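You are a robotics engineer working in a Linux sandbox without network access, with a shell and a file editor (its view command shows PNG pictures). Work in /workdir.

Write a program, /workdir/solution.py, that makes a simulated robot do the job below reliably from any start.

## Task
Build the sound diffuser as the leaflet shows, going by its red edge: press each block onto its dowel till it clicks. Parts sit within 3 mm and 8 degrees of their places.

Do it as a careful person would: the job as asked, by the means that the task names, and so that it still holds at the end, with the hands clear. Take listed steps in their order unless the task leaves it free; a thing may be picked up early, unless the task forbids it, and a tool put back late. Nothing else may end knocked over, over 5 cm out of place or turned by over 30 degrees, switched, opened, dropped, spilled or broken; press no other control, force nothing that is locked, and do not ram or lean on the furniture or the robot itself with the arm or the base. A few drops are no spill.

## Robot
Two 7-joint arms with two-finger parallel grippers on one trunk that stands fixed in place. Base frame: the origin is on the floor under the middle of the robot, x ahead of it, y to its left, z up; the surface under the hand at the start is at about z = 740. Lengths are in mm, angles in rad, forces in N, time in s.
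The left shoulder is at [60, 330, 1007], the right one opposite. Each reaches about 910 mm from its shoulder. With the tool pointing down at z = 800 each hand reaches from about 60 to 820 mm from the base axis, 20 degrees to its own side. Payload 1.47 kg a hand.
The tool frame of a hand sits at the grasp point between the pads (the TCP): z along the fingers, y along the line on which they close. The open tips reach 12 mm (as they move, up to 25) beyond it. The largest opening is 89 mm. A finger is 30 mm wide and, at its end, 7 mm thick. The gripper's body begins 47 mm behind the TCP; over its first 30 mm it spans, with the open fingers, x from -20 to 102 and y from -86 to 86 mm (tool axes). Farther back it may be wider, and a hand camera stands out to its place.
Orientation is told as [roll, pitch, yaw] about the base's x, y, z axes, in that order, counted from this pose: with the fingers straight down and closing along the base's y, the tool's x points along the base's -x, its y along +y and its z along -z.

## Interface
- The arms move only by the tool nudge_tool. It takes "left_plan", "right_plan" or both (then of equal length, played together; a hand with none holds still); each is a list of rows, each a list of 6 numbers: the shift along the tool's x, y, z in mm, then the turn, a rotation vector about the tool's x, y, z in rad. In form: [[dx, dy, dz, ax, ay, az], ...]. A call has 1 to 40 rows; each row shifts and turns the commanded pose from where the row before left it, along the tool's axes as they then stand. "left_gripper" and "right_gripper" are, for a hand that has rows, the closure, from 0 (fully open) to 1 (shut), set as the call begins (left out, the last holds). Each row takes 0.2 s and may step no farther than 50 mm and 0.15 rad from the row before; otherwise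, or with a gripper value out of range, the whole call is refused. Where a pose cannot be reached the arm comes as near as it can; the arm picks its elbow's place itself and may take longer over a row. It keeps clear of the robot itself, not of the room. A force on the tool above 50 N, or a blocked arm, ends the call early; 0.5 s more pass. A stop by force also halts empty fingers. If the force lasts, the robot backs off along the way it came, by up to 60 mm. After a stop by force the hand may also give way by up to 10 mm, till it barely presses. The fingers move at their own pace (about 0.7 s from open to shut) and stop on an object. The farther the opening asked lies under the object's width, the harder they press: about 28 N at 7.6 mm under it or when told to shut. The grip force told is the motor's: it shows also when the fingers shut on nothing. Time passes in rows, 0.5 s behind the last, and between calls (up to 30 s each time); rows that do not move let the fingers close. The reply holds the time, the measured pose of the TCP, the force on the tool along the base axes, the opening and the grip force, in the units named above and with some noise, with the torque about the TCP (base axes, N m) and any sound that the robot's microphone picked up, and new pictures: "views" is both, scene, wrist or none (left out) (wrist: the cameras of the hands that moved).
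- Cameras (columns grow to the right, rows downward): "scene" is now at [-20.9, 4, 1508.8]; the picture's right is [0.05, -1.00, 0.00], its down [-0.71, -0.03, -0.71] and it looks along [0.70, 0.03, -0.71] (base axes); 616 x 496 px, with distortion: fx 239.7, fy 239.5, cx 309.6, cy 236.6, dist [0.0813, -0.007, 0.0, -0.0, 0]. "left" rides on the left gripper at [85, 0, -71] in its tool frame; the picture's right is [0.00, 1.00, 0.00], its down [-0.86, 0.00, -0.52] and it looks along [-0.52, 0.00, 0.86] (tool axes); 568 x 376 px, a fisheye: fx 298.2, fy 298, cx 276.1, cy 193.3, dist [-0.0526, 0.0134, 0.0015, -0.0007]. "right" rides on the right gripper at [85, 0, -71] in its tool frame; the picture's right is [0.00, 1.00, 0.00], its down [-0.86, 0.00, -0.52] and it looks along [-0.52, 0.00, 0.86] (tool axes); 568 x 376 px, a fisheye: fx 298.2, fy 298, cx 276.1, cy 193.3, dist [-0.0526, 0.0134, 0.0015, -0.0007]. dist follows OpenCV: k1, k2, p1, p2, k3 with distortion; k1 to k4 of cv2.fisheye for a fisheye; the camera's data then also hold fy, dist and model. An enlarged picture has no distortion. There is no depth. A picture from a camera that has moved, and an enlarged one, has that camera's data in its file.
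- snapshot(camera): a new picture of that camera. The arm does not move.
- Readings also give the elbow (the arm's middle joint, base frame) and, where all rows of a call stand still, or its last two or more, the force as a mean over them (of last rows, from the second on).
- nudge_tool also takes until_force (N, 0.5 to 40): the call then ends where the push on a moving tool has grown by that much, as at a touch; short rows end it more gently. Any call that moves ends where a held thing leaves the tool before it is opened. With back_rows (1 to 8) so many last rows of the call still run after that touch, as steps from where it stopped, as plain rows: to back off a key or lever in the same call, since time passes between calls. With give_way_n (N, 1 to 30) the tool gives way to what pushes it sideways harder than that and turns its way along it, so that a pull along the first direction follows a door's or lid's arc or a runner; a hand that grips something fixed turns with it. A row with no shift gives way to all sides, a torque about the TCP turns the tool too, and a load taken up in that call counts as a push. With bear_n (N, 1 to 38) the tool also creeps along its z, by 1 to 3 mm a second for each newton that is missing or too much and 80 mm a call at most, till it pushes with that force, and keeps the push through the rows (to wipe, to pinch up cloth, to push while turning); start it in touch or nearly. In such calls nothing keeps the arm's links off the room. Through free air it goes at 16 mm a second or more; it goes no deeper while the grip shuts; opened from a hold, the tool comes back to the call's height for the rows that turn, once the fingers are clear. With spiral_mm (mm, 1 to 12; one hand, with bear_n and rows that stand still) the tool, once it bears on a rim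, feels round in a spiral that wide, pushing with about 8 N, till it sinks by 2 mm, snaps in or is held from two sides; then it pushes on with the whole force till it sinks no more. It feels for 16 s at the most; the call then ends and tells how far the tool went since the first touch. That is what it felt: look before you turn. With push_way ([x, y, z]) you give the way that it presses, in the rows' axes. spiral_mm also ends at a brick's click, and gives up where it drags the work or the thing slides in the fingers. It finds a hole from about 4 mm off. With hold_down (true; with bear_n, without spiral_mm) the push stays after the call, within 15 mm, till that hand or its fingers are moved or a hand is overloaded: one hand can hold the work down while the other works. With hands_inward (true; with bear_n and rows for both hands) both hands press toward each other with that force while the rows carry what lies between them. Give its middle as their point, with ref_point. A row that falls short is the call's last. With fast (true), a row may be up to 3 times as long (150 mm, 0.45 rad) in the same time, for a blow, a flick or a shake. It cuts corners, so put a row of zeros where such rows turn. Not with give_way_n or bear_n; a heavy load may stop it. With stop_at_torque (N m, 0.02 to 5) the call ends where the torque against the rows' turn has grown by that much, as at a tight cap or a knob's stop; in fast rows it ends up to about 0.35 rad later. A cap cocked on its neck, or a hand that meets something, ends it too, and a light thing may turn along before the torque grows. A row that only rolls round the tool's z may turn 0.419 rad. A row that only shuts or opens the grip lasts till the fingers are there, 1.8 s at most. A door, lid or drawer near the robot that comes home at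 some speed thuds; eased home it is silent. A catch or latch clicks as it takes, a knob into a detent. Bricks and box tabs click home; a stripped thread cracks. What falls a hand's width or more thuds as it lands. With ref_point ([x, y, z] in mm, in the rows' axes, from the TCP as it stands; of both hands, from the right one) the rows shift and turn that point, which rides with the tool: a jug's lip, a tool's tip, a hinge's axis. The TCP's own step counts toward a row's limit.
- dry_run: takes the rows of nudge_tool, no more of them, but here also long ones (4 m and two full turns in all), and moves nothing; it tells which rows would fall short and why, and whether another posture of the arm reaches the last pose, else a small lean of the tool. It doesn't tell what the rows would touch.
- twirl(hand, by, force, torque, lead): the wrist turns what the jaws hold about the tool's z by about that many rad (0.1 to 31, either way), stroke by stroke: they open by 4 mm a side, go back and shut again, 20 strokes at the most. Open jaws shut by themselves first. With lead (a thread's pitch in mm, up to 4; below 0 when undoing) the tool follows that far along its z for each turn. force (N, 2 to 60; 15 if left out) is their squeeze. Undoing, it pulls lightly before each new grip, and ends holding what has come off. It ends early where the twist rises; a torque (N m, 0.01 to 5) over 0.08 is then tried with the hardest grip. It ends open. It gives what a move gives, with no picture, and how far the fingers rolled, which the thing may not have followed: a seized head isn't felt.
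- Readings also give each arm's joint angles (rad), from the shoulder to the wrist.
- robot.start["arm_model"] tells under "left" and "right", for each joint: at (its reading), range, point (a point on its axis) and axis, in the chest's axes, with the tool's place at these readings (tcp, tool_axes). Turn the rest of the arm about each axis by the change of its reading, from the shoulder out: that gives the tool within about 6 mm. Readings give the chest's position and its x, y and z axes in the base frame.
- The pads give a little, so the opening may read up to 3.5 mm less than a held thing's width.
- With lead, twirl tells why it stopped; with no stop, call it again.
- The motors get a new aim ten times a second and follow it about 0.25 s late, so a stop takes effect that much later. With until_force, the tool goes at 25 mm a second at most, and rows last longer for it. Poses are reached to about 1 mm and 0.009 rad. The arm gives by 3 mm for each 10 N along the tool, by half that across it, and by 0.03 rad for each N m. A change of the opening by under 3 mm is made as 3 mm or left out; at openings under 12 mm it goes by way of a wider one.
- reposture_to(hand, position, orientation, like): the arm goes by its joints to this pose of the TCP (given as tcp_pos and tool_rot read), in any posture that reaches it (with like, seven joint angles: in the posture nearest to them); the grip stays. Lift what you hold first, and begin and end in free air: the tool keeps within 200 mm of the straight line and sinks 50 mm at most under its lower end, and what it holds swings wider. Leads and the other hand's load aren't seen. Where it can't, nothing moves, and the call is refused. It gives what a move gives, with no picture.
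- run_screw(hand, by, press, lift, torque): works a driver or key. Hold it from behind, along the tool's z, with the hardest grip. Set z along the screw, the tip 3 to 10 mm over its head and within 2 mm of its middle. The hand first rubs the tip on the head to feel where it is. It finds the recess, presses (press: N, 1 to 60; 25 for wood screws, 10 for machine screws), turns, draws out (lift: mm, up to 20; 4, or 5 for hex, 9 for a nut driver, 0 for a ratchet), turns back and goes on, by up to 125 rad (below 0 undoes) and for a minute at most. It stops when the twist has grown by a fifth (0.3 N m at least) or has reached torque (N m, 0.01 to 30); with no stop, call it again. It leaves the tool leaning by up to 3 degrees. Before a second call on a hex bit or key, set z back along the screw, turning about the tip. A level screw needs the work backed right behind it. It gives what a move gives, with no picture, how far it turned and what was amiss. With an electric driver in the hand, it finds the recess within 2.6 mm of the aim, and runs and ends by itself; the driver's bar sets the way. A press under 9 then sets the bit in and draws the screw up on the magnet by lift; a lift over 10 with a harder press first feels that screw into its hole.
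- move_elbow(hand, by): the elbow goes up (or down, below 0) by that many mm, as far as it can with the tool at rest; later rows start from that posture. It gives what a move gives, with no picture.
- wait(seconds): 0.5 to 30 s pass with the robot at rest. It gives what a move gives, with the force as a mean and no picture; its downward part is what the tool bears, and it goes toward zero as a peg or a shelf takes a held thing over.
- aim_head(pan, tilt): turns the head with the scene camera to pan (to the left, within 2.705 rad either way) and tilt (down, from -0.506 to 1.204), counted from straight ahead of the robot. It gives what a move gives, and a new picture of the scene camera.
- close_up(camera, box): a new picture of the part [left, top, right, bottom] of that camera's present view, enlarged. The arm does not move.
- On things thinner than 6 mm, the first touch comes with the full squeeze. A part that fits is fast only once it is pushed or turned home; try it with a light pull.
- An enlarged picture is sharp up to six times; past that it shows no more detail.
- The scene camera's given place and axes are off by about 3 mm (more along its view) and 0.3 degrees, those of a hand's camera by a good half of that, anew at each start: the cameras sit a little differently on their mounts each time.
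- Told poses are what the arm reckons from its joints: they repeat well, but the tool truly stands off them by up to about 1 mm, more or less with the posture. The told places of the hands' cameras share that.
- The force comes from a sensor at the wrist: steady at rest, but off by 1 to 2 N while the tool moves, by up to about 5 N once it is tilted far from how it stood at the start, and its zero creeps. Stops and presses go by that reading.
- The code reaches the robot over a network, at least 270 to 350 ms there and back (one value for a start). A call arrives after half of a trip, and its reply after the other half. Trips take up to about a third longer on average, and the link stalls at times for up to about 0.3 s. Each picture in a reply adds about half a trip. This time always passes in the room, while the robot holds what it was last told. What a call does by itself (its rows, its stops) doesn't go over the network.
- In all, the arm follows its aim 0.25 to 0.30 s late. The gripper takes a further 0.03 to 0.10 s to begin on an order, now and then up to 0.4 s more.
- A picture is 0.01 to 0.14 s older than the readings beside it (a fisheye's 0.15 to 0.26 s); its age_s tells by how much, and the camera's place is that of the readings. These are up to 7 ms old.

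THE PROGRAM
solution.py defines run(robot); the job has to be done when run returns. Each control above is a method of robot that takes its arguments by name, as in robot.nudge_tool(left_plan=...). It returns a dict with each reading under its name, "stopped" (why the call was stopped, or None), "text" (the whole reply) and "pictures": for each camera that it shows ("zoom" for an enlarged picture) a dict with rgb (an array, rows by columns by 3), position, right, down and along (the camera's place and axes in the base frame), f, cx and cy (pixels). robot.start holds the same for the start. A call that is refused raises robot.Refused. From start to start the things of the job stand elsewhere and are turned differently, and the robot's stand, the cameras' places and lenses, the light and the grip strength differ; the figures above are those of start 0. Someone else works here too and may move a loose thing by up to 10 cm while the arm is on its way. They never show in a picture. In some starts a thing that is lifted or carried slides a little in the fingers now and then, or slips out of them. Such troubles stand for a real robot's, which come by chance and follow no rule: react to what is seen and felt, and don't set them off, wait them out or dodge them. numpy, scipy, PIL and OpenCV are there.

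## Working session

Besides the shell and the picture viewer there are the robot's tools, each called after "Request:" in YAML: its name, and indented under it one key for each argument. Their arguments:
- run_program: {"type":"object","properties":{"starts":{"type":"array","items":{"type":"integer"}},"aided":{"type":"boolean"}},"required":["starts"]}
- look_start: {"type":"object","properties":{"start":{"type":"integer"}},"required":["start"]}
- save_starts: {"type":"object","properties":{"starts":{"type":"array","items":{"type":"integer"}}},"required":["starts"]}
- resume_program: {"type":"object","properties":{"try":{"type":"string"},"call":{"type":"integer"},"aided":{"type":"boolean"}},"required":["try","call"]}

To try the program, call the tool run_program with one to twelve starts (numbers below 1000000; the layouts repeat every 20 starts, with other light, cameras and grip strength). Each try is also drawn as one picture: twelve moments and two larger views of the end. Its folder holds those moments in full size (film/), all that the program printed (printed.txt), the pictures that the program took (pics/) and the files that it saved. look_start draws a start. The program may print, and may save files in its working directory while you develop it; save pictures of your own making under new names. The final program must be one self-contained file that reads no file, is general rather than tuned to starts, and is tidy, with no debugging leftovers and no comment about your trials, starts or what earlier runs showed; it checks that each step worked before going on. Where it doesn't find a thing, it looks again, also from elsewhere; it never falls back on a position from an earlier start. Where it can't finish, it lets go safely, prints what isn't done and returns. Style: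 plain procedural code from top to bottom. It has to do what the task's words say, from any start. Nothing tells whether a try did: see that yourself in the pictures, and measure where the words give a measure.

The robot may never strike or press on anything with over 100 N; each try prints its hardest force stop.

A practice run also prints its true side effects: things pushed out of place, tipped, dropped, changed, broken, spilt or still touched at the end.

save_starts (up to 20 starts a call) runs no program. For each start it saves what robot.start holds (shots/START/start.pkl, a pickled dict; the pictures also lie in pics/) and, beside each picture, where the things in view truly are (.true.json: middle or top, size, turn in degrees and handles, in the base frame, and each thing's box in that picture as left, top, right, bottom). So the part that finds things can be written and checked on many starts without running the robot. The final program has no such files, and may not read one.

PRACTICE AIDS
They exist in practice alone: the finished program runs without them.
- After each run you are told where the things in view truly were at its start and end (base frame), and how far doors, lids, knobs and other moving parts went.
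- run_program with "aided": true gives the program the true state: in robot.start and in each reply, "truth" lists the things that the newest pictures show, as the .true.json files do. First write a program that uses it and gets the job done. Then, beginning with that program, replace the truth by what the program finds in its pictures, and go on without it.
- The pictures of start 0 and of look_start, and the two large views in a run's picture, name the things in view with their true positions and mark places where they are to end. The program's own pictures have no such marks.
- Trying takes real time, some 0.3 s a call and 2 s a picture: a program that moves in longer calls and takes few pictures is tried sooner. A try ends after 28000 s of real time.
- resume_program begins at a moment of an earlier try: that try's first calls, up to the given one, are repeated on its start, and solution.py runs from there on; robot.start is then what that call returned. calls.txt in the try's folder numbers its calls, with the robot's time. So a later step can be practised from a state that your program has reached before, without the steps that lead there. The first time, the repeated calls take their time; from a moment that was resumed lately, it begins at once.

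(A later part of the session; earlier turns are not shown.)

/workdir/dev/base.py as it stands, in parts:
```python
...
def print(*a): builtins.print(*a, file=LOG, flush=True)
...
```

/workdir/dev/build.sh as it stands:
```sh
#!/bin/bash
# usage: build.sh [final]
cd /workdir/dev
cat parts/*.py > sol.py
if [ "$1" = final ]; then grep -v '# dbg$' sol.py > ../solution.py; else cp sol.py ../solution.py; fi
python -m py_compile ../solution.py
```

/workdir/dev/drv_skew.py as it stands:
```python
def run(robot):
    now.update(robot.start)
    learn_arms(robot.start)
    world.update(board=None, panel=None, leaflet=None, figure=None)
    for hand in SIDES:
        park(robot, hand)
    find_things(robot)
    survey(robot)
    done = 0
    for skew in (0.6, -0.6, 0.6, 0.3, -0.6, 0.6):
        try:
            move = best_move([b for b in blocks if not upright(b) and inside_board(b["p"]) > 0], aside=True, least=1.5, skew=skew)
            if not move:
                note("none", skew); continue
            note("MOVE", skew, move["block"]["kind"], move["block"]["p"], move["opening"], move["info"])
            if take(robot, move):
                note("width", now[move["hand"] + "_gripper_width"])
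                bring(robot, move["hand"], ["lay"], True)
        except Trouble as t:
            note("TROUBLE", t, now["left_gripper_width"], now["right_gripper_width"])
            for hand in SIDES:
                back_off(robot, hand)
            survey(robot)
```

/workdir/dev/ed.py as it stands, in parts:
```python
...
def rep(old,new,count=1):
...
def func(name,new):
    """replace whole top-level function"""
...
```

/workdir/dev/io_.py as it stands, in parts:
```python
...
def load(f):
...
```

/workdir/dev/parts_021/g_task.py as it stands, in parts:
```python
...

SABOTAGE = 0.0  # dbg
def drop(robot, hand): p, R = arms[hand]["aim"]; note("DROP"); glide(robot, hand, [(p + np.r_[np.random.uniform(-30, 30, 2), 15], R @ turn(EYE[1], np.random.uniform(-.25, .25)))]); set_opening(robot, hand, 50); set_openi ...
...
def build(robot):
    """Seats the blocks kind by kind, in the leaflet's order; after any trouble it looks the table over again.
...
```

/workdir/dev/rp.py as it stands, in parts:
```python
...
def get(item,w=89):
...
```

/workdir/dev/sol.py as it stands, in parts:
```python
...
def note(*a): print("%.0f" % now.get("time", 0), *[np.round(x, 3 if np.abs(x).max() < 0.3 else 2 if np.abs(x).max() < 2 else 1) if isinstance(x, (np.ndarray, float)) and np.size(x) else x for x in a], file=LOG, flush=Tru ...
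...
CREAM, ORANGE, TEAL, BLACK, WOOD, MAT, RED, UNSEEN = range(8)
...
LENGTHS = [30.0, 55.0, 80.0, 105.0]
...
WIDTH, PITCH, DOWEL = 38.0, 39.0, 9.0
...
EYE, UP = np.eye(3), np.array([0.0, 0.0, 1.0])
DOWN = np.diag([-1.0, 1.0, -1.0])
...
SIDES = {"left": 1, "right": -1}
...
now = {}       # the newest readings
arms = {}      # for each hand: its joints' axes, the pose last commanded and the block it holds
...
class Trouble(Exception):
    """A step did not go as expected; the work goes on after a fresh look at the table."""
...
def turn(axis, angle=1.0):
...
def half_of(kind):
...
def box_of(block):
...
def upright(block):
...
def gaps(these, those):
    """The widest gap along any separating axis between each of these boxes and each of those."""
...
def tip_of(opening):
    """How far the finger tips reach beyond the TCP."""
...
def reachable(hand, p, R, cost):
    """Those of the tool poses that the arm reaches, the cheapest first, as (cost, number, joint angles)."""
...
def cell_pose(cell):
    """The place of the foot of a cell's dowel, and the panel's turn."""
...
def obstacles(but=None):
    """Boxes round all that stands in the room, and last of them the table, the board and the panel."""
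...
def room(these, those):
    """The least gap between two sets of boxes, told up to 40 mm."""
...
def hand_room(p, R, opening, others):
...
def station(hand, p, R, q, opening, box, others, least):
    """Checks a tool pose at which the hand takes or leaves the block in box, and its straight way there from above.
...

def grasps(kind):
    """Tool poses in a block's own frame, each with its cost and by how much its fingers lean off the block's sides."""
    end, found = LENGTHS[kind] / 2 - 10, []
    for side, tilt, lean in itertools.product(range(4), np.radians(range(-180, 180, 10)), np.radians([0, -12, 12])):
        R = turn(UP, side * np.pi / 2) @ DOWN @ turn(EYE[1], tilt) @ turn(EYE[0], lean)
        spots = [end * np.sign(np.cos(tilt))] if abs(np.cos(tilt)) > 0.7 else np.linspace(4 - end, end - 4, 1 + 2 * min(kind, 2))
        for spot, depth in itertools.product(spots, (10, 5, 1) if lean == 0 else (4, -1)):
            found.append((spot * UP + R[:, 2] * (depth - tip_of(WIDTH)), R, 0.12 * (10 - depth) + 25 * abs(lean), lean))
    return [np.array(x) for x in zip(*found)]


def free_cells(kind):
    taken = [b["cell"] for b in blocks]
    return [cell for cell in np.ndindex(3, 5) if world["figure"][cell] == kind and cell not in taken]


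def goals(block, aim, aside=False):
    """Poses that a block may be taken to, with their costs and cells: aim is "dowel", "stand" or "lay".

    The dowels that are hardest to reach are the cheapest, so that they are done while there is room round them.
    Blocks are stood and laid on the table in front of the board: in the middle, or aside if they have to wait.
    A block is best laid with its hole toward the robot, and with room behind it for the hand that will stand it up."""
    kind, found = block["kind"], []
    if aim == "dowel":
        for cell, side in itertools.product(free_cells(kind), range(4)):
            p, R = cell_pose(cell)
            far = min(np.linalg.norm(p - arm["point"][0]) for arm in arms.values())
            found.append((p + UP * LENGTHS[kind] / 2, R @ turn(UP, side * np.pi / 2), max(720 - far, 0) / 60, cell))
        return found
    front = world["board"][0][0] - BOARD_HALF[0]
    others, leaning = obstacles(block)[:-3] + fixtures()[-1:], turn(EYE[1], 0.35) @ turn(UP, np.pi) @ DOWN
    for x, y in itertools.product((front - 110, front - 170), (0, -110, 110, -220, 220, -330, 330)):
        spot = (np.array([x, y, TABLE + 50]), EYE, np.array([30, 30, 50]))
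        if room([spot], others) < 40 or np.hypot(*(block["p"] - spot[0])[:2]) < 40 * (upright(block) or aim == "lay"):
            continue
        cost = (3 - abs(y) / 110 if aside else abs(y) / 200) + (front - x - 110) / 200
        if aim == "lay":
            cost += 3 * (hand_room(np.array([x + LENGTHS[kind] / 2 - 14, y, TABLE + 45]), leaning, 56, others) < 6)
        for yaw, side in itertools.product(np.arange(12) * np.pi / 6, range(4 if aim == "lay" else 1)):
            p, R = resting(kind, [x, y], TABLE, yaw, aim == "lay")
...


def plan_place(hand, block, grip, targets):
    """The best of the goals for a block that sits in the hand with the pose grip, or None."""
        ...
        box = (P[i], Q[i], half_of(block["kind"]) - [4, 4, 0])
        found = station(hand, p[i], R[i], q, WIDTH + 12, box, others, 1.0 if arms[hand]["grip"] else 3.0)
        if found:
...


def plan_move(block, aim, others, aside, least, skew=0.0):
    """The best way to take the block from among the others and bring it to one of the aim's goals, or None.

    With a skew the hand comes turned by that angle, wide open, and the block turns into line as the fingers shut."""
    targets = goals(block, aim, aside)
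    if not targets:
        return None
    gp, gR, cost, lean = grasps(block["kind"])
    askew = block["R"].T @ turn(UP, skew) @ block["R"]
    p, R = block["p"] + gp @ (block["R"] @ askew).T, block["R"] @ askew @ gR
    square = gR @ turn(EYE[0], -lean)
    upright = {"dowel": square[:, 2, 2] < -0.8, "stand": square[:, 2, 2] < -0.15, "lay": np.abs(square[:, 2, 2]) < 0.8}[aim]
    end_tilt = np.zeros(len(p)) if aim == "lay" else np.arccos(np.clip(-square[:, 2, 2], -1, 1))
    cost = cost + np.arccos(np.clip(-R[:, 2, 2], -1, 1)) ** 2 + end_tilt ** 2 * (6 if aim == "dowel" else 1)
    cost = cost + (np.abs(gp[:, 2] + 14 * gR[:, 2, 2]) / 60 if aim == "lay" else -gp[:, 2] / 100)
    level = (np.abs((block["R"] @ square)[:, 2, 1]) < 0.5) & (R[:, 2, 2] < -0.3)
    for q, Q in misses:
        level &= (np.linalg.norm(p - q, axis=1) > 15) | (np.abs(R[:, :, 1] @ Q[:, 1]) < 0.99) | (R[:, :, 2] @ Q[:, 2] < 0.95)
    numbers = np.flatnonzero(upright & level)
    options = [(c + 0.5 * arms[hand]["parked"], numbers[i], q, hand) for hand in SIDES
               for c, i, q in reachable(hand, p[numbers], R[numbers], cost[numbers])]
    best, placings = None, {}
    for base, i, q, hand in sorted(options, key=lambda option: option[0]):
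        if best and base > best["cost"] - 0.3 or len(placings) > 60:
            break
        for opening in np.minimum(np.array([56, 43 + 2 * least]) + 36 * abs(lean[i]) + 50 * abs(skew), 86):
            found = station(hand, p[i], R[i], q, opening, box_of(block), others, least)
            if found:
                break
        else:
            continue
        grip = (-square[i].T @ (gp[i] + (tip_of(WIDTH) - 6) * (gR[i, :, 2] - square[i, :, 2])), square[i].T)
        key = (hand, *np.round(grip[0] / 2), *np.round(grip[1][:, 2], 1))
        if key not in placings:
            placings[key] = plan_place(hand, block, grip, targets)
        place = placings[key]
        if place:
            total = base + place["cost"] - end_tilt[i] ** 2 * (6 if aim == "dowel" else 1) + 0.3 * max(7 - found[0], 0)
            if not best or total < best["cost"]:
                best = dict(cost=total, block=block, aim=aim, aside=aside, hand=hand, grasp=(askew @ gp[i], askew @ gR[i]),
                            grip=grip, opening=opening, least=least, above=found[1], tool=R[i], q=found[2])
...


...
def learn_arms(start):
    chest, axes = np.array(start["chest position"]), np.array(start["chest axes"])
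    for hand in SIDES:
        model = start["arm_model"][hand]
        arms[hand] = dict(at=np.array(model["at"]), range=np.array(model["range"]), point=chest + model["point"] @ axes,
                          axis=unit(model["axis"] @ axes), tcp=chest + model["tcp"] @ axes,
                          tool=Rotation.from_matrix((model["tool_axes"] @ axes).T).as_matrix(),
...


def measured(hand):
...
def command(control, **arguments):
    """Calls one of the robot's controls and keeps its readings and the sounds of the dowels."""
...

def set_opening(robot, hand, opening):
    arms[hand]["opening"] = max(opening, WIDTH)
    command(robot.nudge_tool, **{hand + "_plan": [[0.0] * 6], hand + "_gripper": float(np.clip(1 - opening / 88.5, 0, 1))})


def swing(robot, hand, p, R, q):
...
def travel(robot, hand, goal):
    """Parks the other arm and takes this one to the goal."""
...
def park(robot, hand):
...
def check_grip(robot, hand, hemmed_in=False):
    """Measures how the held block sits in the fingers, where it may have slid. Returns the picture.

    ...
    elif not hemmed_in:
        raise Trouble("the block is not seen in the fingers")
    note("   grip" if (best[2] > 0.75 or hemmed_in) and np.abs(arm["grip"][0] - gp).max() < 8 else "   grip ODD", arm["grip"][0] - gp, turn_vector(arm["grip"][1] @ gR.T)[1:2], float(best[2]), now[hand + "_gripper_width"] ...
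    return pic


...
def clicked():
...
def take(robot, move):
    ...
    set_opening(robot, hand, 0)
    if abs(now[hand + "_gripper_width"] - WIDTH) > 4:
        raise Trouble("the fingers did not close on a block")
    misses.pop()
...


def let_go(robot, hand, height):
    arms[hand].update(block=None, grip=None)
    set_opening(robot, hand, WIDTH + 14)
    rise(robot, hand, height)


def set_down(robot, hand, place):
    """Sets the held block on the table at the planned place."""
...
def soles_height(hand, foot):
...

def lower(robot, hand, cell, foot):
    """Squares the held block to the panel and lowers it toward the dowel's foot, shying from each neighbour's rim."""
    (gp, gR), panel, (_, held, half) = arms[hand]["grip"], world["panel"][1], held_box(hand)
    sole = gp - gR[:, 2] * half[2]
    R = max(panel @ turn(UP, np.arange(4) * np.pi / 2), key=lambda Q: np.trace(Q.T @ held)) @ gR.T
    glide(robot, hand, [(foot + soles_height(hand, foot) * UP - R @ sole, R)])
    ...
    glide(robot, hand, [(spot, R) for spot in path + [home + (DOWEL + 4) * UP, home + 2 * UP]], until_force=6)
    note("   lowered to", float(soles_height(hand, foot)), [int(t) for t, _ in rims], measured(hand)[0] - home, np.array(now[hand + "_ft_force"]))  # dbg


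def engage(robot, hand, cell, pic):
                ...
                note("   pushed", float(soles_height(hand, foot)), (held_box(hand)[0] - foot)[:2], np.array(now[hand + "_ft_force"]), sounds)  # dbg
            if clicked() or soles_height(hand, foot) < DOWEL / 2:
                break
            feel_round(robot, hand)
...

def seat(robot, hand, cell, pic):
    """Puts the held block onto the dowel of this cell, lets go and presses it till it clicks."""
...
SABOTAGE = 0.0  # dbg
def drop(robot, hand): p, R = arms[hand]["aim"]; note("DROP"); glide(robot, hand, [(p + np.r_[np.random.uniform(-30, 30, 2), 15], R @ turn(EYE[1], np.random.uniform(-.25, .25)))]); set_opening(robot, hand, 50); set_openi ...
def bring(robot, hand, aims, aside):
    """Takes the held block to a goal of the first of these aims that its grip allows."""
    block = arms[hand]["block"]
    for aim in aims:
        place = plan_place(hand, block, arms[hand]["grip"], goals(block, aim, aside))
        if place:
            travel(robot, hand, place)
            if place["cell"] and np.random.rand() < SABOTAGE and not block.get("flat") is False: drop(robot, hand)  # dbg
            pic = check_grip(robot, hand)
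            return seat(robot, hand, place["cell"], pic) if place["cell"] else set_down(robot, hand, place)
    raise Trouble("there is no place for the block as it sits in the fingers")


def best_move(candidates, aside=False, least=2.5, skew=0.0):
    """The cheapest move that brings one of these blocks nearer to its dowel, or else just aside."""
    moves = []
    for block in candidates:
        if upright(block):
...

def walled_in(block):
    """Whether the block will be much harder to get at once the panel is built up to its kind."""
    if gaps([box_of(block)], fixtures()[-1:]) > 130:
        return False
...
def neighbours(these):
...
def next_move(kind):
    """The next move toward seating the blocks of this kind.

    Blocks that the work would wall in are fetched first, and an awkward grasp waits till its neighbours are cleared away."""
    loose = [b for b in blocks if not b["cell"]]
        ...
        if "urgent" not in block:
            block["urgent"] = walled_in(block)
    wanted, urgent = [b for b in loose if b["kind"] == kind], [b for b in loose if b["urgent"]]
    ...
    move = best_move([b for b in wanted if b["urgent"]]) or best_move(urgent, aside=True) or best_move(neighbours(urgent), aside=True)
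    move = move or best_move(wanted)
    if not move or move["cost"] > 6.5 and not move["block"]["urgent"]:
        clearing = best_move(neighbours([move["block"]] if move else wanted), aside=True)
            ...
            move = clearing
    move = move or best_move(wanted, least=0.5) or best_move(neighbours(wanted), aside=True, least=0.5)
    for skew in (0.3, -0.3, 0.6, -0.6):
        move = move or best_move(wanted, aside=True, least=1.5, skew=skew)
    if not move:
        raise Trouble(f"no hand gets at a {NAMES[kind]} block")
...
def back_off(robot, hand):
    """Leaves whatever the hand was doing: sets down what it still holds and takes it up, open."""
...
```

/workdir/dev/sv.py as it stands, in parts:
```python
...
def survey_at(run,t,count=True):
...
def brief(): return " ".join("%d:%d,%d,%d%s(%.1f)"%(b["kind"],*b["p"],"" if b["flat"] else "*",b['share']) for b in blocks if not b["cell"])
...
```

```bash
cd /workdir/dev; cp -r parts parts_026; cat > e1.py <<'E'
from ed import *
func('grasps','''
def grasps(kind):
    """Tool poses in a block's own frame, each with its cost and by how much its fingers lean off the block's sides.

    The fingers close across the block or, at some cost and if they open wide enough, from end to end."""
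    end, found = LENGTHS[kind] / 2 - 10, []
    frames = [*turn(UP, np.arange(4) * np.pi / 2), *turn(EYE[0], [-np.pi / 2, np.pi / 2])][:4 if kind == BLACK else 6]
    for frame, tilt, lean in itertools.product(frames, np.radians(range(-180, 180, 10)), np.radians([0, -12, 12])):
        R, endwise = frame @ DOWN @ turn(EYE[1], tilt) @ turn(EYE[0], lean), frame[2, 2] < 0.5
        spots = [end * np.sign(np.cos(tilt))] if abs(np.cos(tilt)) > 0.7 else np.linspace(4 - end, end - 4, 1 + 2 * min(kind, 2))
        for spot, depth in itertools.product([0] if endwise else spots, (10, 5, 1) if lean == 0 else (4, -1)):
            cost = 0.12 * (10 - depth) + 25 * abs(lean) + 4 * endwise
            found.append((spot * UP + R[:, 2] * (depth - tip_of(LENGTHS[kind] if endwise else WIDTH)), R, cost, lean))
    return [np.array(x) for x in zip(*found)]


def span_of(kind, grip):
    """The width between the pads of a block that sits in the hand with the pose grip."""
    return LENGTHS[kind] if abs(grip[1][1, 2]) > 0.7 else WIDTH
''')
rep('''    kind, found = block["kind"], []
    if aim == "dowel":
        for cell, side in itertools.product(free_cells(kind), range(4)):
            p, R = cell_pose(cell)
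            far = min(np.linalg.norm(p - arm["point"][0]) for arm in arms.values())
            found.append((p + UP * LENGTHS[kind] / 2, R @ turn(UP, side * np.pi / 2), max(720 - far, 0) / 60, cell))
        return found
''','''    kind, found = block["kind"], []
    if aim == "dowel":
        for cell in free_cells(kind):
            p, R = cell_pose(cell)
            far = min(np.linalg.norm(p - arm["point"][0]) for arm in arms.values())
            if room([(p + 115 * UP, R, np.array([14, 14, 100]))], obstacles(block)) > 0:
                found += [(p + UP * LENGTHS[kind] / 2, Q, max(720 - far, 0) / 60, cell) for Q in R @ turn(UP, np.arange(4) * np.pi / 2)]
        return found
''')
rep('''station(hand, p[i], R[i], q, WIDTH + 12, box, others,''','''station(hand, p[i], R[i], q, span_of(block["kind"], grip) + 12, box, others,''')
func('plan_move','''
def plan_move(block, aim, others, aside, least, skew=0.0):
    """The best way to take the block from among the others and bring it to one of the aim's goals, or None.

    With a skew the hand comes turned by that angle, wide open, and the block turns into line as the fingers shut."""
    targets, turned = goals(block, aim, aside), turn(UP, skew) @ block["R"]
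    if not targets or skew and room([(block["p"], turned, half_of(block["kind"]) - 4)], others) < 0:
        return None
    gp, gR, cost, lean = grasps(block["kind"])
    p, R, square = block["p"] + gp @ turned.T, turned @ gR, gR @ turn(EYE[0], -lean)
    down = -square[:, 2, 2]
    fitting = {"dowel": (down > 0.8) & (lean == 0), "stand": down > 0.15, "lay": np.abs(down) < 0.8}[aim]
    fitting &= (np.abs((turned @ square)[:, 2, 1]) < 0.5) & (R[:, 2, 2] < -0.3)
    for q, Q in misses:
        fitting &= (np.linalg.norm(p - q, axis=1) > 15) | (np.abs(R[:, :, 1] @ Q[:, 1]) < 0.99) | (R[:, :, 2] @ Q[:, 2] < 0.95)
    at_goal = np.arccos(down.clip(-1, 1)) ** 2 * {"dowel": 6, "stand": 1, "lay": 0}[aim]
    cost = cost + np.arccos(np.clip(-R[:, 2, 2], -1, 1)) ** 2 + at_goal
    cost = cost + (np.abs(gp[:, 2] + 14 * gR[:, 2, 2]) / 60 if aim == "lay" else -gp[:, 2] / 100)
    numbers = np.flatnonzero(fitting)
    options = [(c + 0.5 * arms[hand]["parked"], numbers[i], q, hand) for hand in SIDES
               for c, i, q in reachable(hand, p[numbers], R[numbers], cost[numbers])]
    best, placings = None, {}
    for base, i, q, hand in sorted(options, key=lambda option: option[0]):
        if best and base > best["cost"] - 0.3 or len(placings) > 60:
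            break
        grip = (-square[i].T @ (gp[i] + (tip_of(WIDTH) - 6) * (gR[i, :, 2] - square[i, :, 2])), square[i].T)
        span = span_of(block["kind"], grip)
        for opening in np.minimum(span + np.array([18, 5 + 2 * least]) + 36 * abs(lean[i]) + 50 * abs(skew), 88):
            found = station(hand, p[i], R[i], q, opening, box_of(block), others, least)
            if found:
                break
        if not found or skew and hand_room(p[i], R[i], span + 8, others) < 0:
            continue
        key = (hand, *np.round(grip[0] / 2), *np.round(grip[1][:, 2], 1))
        if key not in placings:
            placings[key] = plan_place(hand, block, grip, targets)
        place = placings[key]
        if place:
            total = base + place["cost"] - at_goal[i] + 0.3 * max(7 - found[0], 0)
            if not best or total < best["cost"]:
                grasp = block["R"].T @ (p[i] - block["p"]), block["R"].T @ R[i]
                best = dict(cost=total, block=block, aim=aim, aside=aside, hand=hand, grasp=grasp, grip=grip,
                            opening=opening, least=least, above=found[1], tool=R[i], q=found[2])
                best["info"] = "tilt %.0f lean %.0f skew %.1f span %.0f room %.1f open %.0f" % (np.degrees(np.arccos(-R[i, 2, 2].clip(-1, 1))), np.degrees(lean[i]), skew, span, found[0], opening), place["cell"], np.round(q, 1).tolist()  # dbg
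    return best
''')
func('set_opening','''
def set_opening(robot, hand, opening):
    command(robot.nudge_tool, **{hand + "_plan": [[0.0] * 6], hand + "_gripper": float(np.clip(1 - opening / 88.5, 0, 1))})
    arms[hand]["opening"] = max(opening, now[hand + "_gripper_width"], WIDTH)
''')
rep('''    if abs(now[hand + "_gripper_width"] - WIDTH) > 4:
''','''    if abs(now[hand + "_gripper_width"] - span_of(block["kind"], move["grip"])) > 4:
        note("   width", now[hand + "_gripper_width"])  # dbg
''')
rep('''    set_opening(robot, hand, WIDTH + 14)
    rise''','''    set_opening(robot, hand, max(now[hand + "_gripper_width"] + 14 * (now[hand + "_grip_force"] > 3), WIDTH + 14))
    rise''')
rep('''        raise Trouble("the block is not seen in the fingers")
''','''        raise Trouble("the block is not seen in the fingers")
    arm["square"] = best[2] > 0.7 and now[hand + "_gripper_width"] < WIDTH + 0.9
''')
func('bring','''
def bring(robot, hand, aims, aside):
    """Takes the held block to a goal of the first of these aims that its grip allows. Only a square grip will do for a dowel."""
    arm = arms[hand]
    for aim in aims:
        place = (aim != "dowel" or arm["square"]) and plan_place(hand, arm["block"], arm["grip"], goals(arm["block"], aim, aside))
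        if place:
            travel(robot, hand, place)
            if place["cell"] and np.random.rand() < SABOTAGE and not arm["block"].get("flat") is False: drop(robot, hand)  # dbg
            pic = check_grip(robot, hand)
            if aim != "dowel":
                return set_down(robot, hand, place)
            if arm["square"]:
                return seat(robot, hand, place["cell"], pic)
        if aim == "dowel": note("   NOT SQUARE" if not arm["square"] else "   NO DOWEL PLAN")  # dbg
    raise Trouble("there is no place for the block as it sits in the fingers")
''')
rep('''    """Squares the held block to the panel and lowers it toward the dowel's foot, shying from each neighbour's rim."""
''','''    """Squares the held block to the panel and lowers it toward the dowel's foot, shying from each neighbour's rim.

    Returns the height of the highest thing that it may come to stand on."""
''')
rep('''[int(t) for t, _ in rims], measured(hand)[0] - home, np.array(now[hand + "_ft_force"]))  # dbg
''','''[int(t) for t, _ in rims], measured(hand)[0] - home, np.array(now[hand + "_ft_force"]))  # dbg
    return max(DOWEL, *[top for top, _ in rims])
''')
rep('''        lower(robot, hand, cell, foot)
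''','''        highest = lower(robot, hand, cell, foot)
''')
rep('''            if clicked() or soles_height(hand, foot) < DOWEL / 2:
                break''','''            if clicked() or not DOWEL / 2 <= soles_height(hand, foot) < highest + 6:
                break''')
rep('''def walled_in(block):
    """Whether the block will be much harder to get at once the panel is built up to its kind."""
''','''def last_resort(candidates):
    """A move that takes one of these blocks aside with hardly any room for the fingers, or with a skew."""
    for least, skew in ((0.5, 0.0), (1.5, 0.3), (1.5, -0.3), (1.5, 0.6), (1.5, -0.6)):
        move = best_move(candidates, True, least, skew)
        if move:
            return move
    return None


def over_dowels(block):
    p, R = cell_pose((1, 2))
    return gaps([box_of(block)], [(p + 100 * UP, R, np.array([2.5 * PITCH - 5, 1.5 * PITCH - 5, 100]))]).min() < 0


def walled_in(block):
    """Whether the block will be much harder to get at once the panel is built up to its kind."""
''')
rep('''            block["urgent"] = walled_in(block)''','''            block["urgent"] = over_dowels(block) or walled_in(block)''')
rep('''    move = move or best_move(wanted)
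''','''    move = move or last_resort([b for b in urgent if over_dowels(b)]) or best_move(wanted)
''')
rep('''    move = move or best_move(wanted, least=0.5) or best_move(neighbours(wanted), aside=True, least=0.5)
    for skew in (0.3, -0.3, 0.6, -0.6):
        move = move or best_move(wanted, aside=True, least=1.5, skew=skew)
''','''    move = move or last_resort(wanted) or last_resort(neighbours(wanted))
''')
rep('''    Blocks that the work would wall in are fetched first,''','''    Blocks that lie over the dowels or that the work would wall in are fetched first,\n   ''')
rep('''    for hand in SIDES:
        back_off(robot, hand) if arms[hand]["grip"] else None
        park(robot, hand)
''','''    for hand, step in itertools.product(SIDES, (back_off, park)):
        try:
            step(robot, hand)
        except (Trouble, robot.Refused) as trouble:
            print("While leaving:", trouble)
''')
E
python e1.py && ./build.sh && sed -n '/^def back_off/,/^def build/p' sol.py && cat > t1.py <<'E'
from sv import *
for t in (472,962,3205):
    pics=survey_at('026_start65',t); print(t,brief())
    t0=time.time()
    try: m=next_move(0); print(m['block']['p'],m['aim'],m['hand'],m['cost'],m['info'][:2],m['least'],time.time()-t0)
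    except Trouble as e: print(e,time.time()-t0)
E
python t1.py
```

```text
def back_off(robot, hand):
    """Leaves whatever the hand was doing: sets down what it still holds and takes it up, open."""
    arm = arms[hand]
    arm["aim"] = measured(hand)
    if arm["grip"] and now[hand + "_gripper_width"] > WIDTH - 12:
        try:
            rise(robot, hand, 30)
            return bring(robot, hand, ["stand", "lay"], False)
        except Trouble:
            arm["grip"], (p, R) = None, arm["aim"]
            if now[hand + "_gripper_width"] > WIDTH - 12:
                glide(robot, hand, [(p - 250 * UP, R)], until_force=5)
    if arm["parked"]:
        return
    let_go(robot, hand, 50)


def build(robot):
472 3:794,318,771(0.7) 2:680,-101,791(0.8) 2:679,-173,791(0.9) 1:613,219,779(0.8) 2:688,219,792(0.7) 1:628,-258,770(0.9) 3:764,218,804(0.8) 3:774,-174,770(0.9) 1:415,-331,767(0.8) 3:735,-113,770(0.7) 2:680,319,771(0.7) 1:699,405,771(0.7) 0:609,58,791*(0.7)
[609.7  58.2 791.8] lay left 6.330308993024172 ('tilt 16 lean 0 skew 0.0 span 30 room 2.9 open 48', None) 2.5 1.9855873584747314
962 3:794,318,771(0.8) 2:680,-101,791(0.9) 3:735,-113,770(0.7) 2:688,218,792(0.7) 2:681,318,771(0.8) 2:679,-173,791(0.9) 1:628,-258,770(0.9) 1:613,220,779(0.8) 3:763,217,804(0.9) 1:700,404,771(0.8) 3:774,-174,770(0.9) 1:415,-331,767(0.8) 0:612,58,789*(0.7)
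[612.2  58.6 789.1] lay left 11.79738172531313 ('tilt 17 lean 12 skew 0.0 span 30 room 4.6 open 56', None) 2.5 2.7633488178253174
3205 3:794,319,771(0.8) 3:351,-2,792(0.9) 0:614,67,789*(0.6)
no hand gets at a short block 5.759031057357788
```

```bash
cd /workdir/dev; (python t_sim.py 0 1 2 3 4 5 6 7 8 > o0.txt 2>&1 &) ; timeout 570 python t_sim.py 10 11 12 13 14 15 16 17 18 19 > o1.txt 2>&1; sleep 15; cat o0.txt o1.txt | grep -E "moves|FAIL|LOOP" | tr '\n' ';'; echo; cat o0.txt o1.txt | grep -E "span (30|55|80)|skew -?0.[36]" | cut -c1-150 | head -20;  cat o0.txt o1.txt | grep -c "lean -\?12"
```

```text
0 moves 30 ok True time 71;1 moves 24 ok True time 28;2 moves 24 ok True time 33;3 moves 31 ok True time 49;4 moves 27 ok True time 49;5 moves 24 ok True time 39;6 moves 25 ok True time 51;7 moves 28 ok True time 40;8 moves 30 ok True time 39;10 moves 33 ok True time 71;11 moves 29 ok True time 56;12 moves 27 ok True time 47;13 moves 29 ok True time 49;14 moves 28 ok True time 57;15 moves 27 ok True time 36;16 moves 30 ok True time 45;17 moves 29 ok True time 38;18 moves 24 ok True time 32;19 moves 29 ok True time 53;
   1 [670. 266. 771.] lay  left 5.2 tilt 0 lean 0 skew 0.0 span 55 room 7.8 open 73 None [347.   0. 759.]
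7
```

```bash
cd /workdir/dev; python - <<'E'
s=open('drv_skew.py').read()
s=s.replace('for skew in (0.6, -0.6, 0.6, 0.3, -0.6, 0.6):','for kind in (0, 1, 2, 0, 1, 2):\n        skew = 0.0').replace('if not upright(b) and','if b["kind"] == kind and not upright(b) and')
s=s.replace('''    done = 0
''','''    global grasps
    whole = grasps
    def grasps(kind):
        g = whole(kind); keep = np.abs(g[1][:, 2, 1]) > 0.7
        return [x[keep] for x in g]
''')
open('drv_end.py','w').write(s)
E
cat sol.py drv_end.py > ../solution.py; python -m py_compile ../solution.py; python - <<'E'
import json,glob
for s in range(20):
    seen={}
    for f in glob.glob(f'/workdir/shots/{s}/pics/*.true.json'):
        for t in json.load(open(f))['things']: seen[(t['name'],tuple(t['centre']))]=t
    print(s,sum(t['tilt']>45 and t['name'].startswith('short') for t in seen.values()),end='; ')
E
```

```text
0 0; 1 0; 2 0; 3 0; 4 0; 5 0; 6 0; 7 0; 8 0; 9 0; 10 0; 11 0; 12 0; 13 0; 14 0; 15 0; 16 0; 17 0; 18 0; 19 0; 
```

Request:
run_program:
  starts: [60]

```text
start 60: the program ran to its end; ended at 165 s after 97 calls; force stops 0; side effects: none; picture: runs/027_start60/film.png
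truly, at the start (base frame, mm): diffuser backing panel middle [616.0, -50.0, 765.0], turned -90.0 degrees; tall diffuser block middle [815.0, 156.0, 771.0], turned -71.0 degrees; tall diffuser block middle [796.0, -227.0, 771.0], turned 73.0 degrees; tall diffuser block middle [759.0, 182.0, 804.0], turned -90.0 degrees; tall diffuser block middle [790.0, -301.0, 771.0], turned -81.0 degrees; high diffuser block middle [705.0, 111.0, 771.0], turned 31.0 degrees; high diffuser block middle [729.0, -214.0, 771.0], turned -94.0 degrees; high diffuser block middle [731.0, 241.0, 771.0], turned -70.0 degrees; high diffuser block middle [674.0, -308.0, 771.0], turned 109.0 degrees; low diffuser block middle [651.0, -379.0, 771.0], turned 176.0 degrees; low diffuser block middle [739.0, 319.0, 771.0], turned 70.0 degrees; low diffuser block middle [575.0, 117.0, 771.0], turned 36.0 degrees; low diffuser block middle [610.0, -224.0, 771.0], turned -148.0 degrees; short diffuser block middle [592.0, 224.0, 767.0], turned 80.0 degrees; short diffuser block middle [575.0, -285.0, 767.0], turned 170.0 degrees; short diffuser block middle [626.0, 286.0, 767.0], turned -178.0 degrees
truly, at the end (base frame, mm): diffuser backing panel middle [616.0, -50.0, 765.0], turned -90.0 degrees; tall diffuser block middle [815.0, 156.0, 771.0], turned -70.0 degrees; tall diffuser block middle [796.0, -227.0, 771.0], turned 73.0 degrees; tall diffuser block middle [759.0, 182.0, 804.0], turned -90.0 degrees; tall diffuser block middle [790.0, -301.0, 771.0], turned -81.0 degrees; high diffuser block middle [705.0, 111.0, 771.0], turned 32.0 degrees; high diffuser block middle [411.0, -331.0, 759.0], turned -180.0 degrees; high diffuser block middle [731.0, 241.0, 771.0], turned -70.0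 degrees; high diffuser block middle [415.0, -221.0, 759.0], turned 0.0 degrees; low diffuser block middle [415.0, 219.0, 759.0], turned 180.0 degrees; low diffuser block middle [739.0, 319.0, 771.0], turned 70.0 degrees; low diffuser block middle [412.0, 329.0, 759.0], turned 0.0 degrees; low diffuser block middle [610.0, -224.0, 771.0], turned -148.0 degrees; short diffuser block middle [592.0, 224.0, 767.0], turned 80.0 degrees; short diffuser block middle [575.0, -285.0, 767.0], turned 170.0 degrees; short diffuser block middle [626.0, 286.0, 767.0], turned -178.0 degrees
```

```bash
cd /workdir/dev; ./build.sh; grep -v travel ../runs/027_start60/log.txt | cut -c1-130
```

```text
38 survey [615.3 -48.3 770. ] 0.7 cpu 3 15 2:728,-212,770 2:704,113,770 2:673,-307,770 3:795,-226,771 1:608,-222,771 2:730,244,770
38 none 0.0
38 MOVE 0.0 1 [573.7 119.3 771. ] 73.0 ('tilt 0 lean 0 skew 0.0 span 55 room 9.0 open 73', None, [0.4, 0.5, 0.0, 1.9, 0.0, 0.7, -0
51    refresh [ 1.31 -0.67  0.59] 1.0 0.78 0.02
58    grip [ 0.51 -1.32 -0.89] [-0.008] 0.99 54.8
58 width 54.8
63    grip [ 0.38 -0.53 -0.02] [-0.] 1.0 55.2
68    set down [0.63 0.3  0.92]
71 MOVE 0.0 2 [ 728.5 -212.9  771. ] 88.0 ('tilt 0 lean 0 skew 0.0 span 80 room 4.0 open 88', None, [0.2, 1.0, 0.0, 1.2, 0.0, 1.0,
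80    refresh [0.42 1.6  1.94] 0.99 0.86 0.009
88    grip [ 0.9 -1.8 -2.8] [-0.009] 0.98 80.1
88 width 80.1
92    grip [-0.63 -0.35  0.63] [0.006] 0.99 80.1
97    set down [0.4 0.3 2.3]
99 none 0.0
99 MOVE 0.0 1 [ 650.1 -378.5  771. ] 73.0 ('tilt 0 lean 0 skew 0.0 span 55 room 9.0 open 73', None, [-0.1, 0.6, 0.0, 1.7, 0.0, 0.8
110    refresh [-0.4 -0.2  2.1] 0.98 0.78 0.014
118    grip [ 1.1 -1.4 -2.7] [0.001] 0.99 54.8
118 width 54.8
122    grip [ 0.66 -0.12  0.05] [-0.007] 0.99 54.8
128    set down [ 0.1 -0.6  2.7]
130 MOVE 0.0 2 [ 673.6 -307.6  771. ] 88.0 ('tilt 10 lean 0 skew 0.0 span 80 room 4.0 open 88', None, [0.0, 0.6, 0.0, 1.8, 0.1, 0.
140    refresh [ 1.08 -1.4   1.92] 1.0 0.88 0.02
148    grip [ 0.6 -0.8 -2.7] [0.012] 0.93 80.1
148 width 80.1
158    grip [ 1.46 -0.42 -0.29] [0.015] 0.96 80.1
162    set down [ 0.6  0.4 -3.3]
```

```bash
cd /workdir/dev; cp -r parts parts_028; sed -i 's/^SABOTAGE = 0.0 /SABOTAGE = 0.12 /' parts/g_task.py; ./build.sh; sed -i 's/^SABOTAGE = 0.12 /SABOTAGE = 0.0 /' parts/g_task.py; grep -n "^SABOTAGE" ../solution.py
```

```text
1336:SABOTAGE = 0.12  # dbg
```

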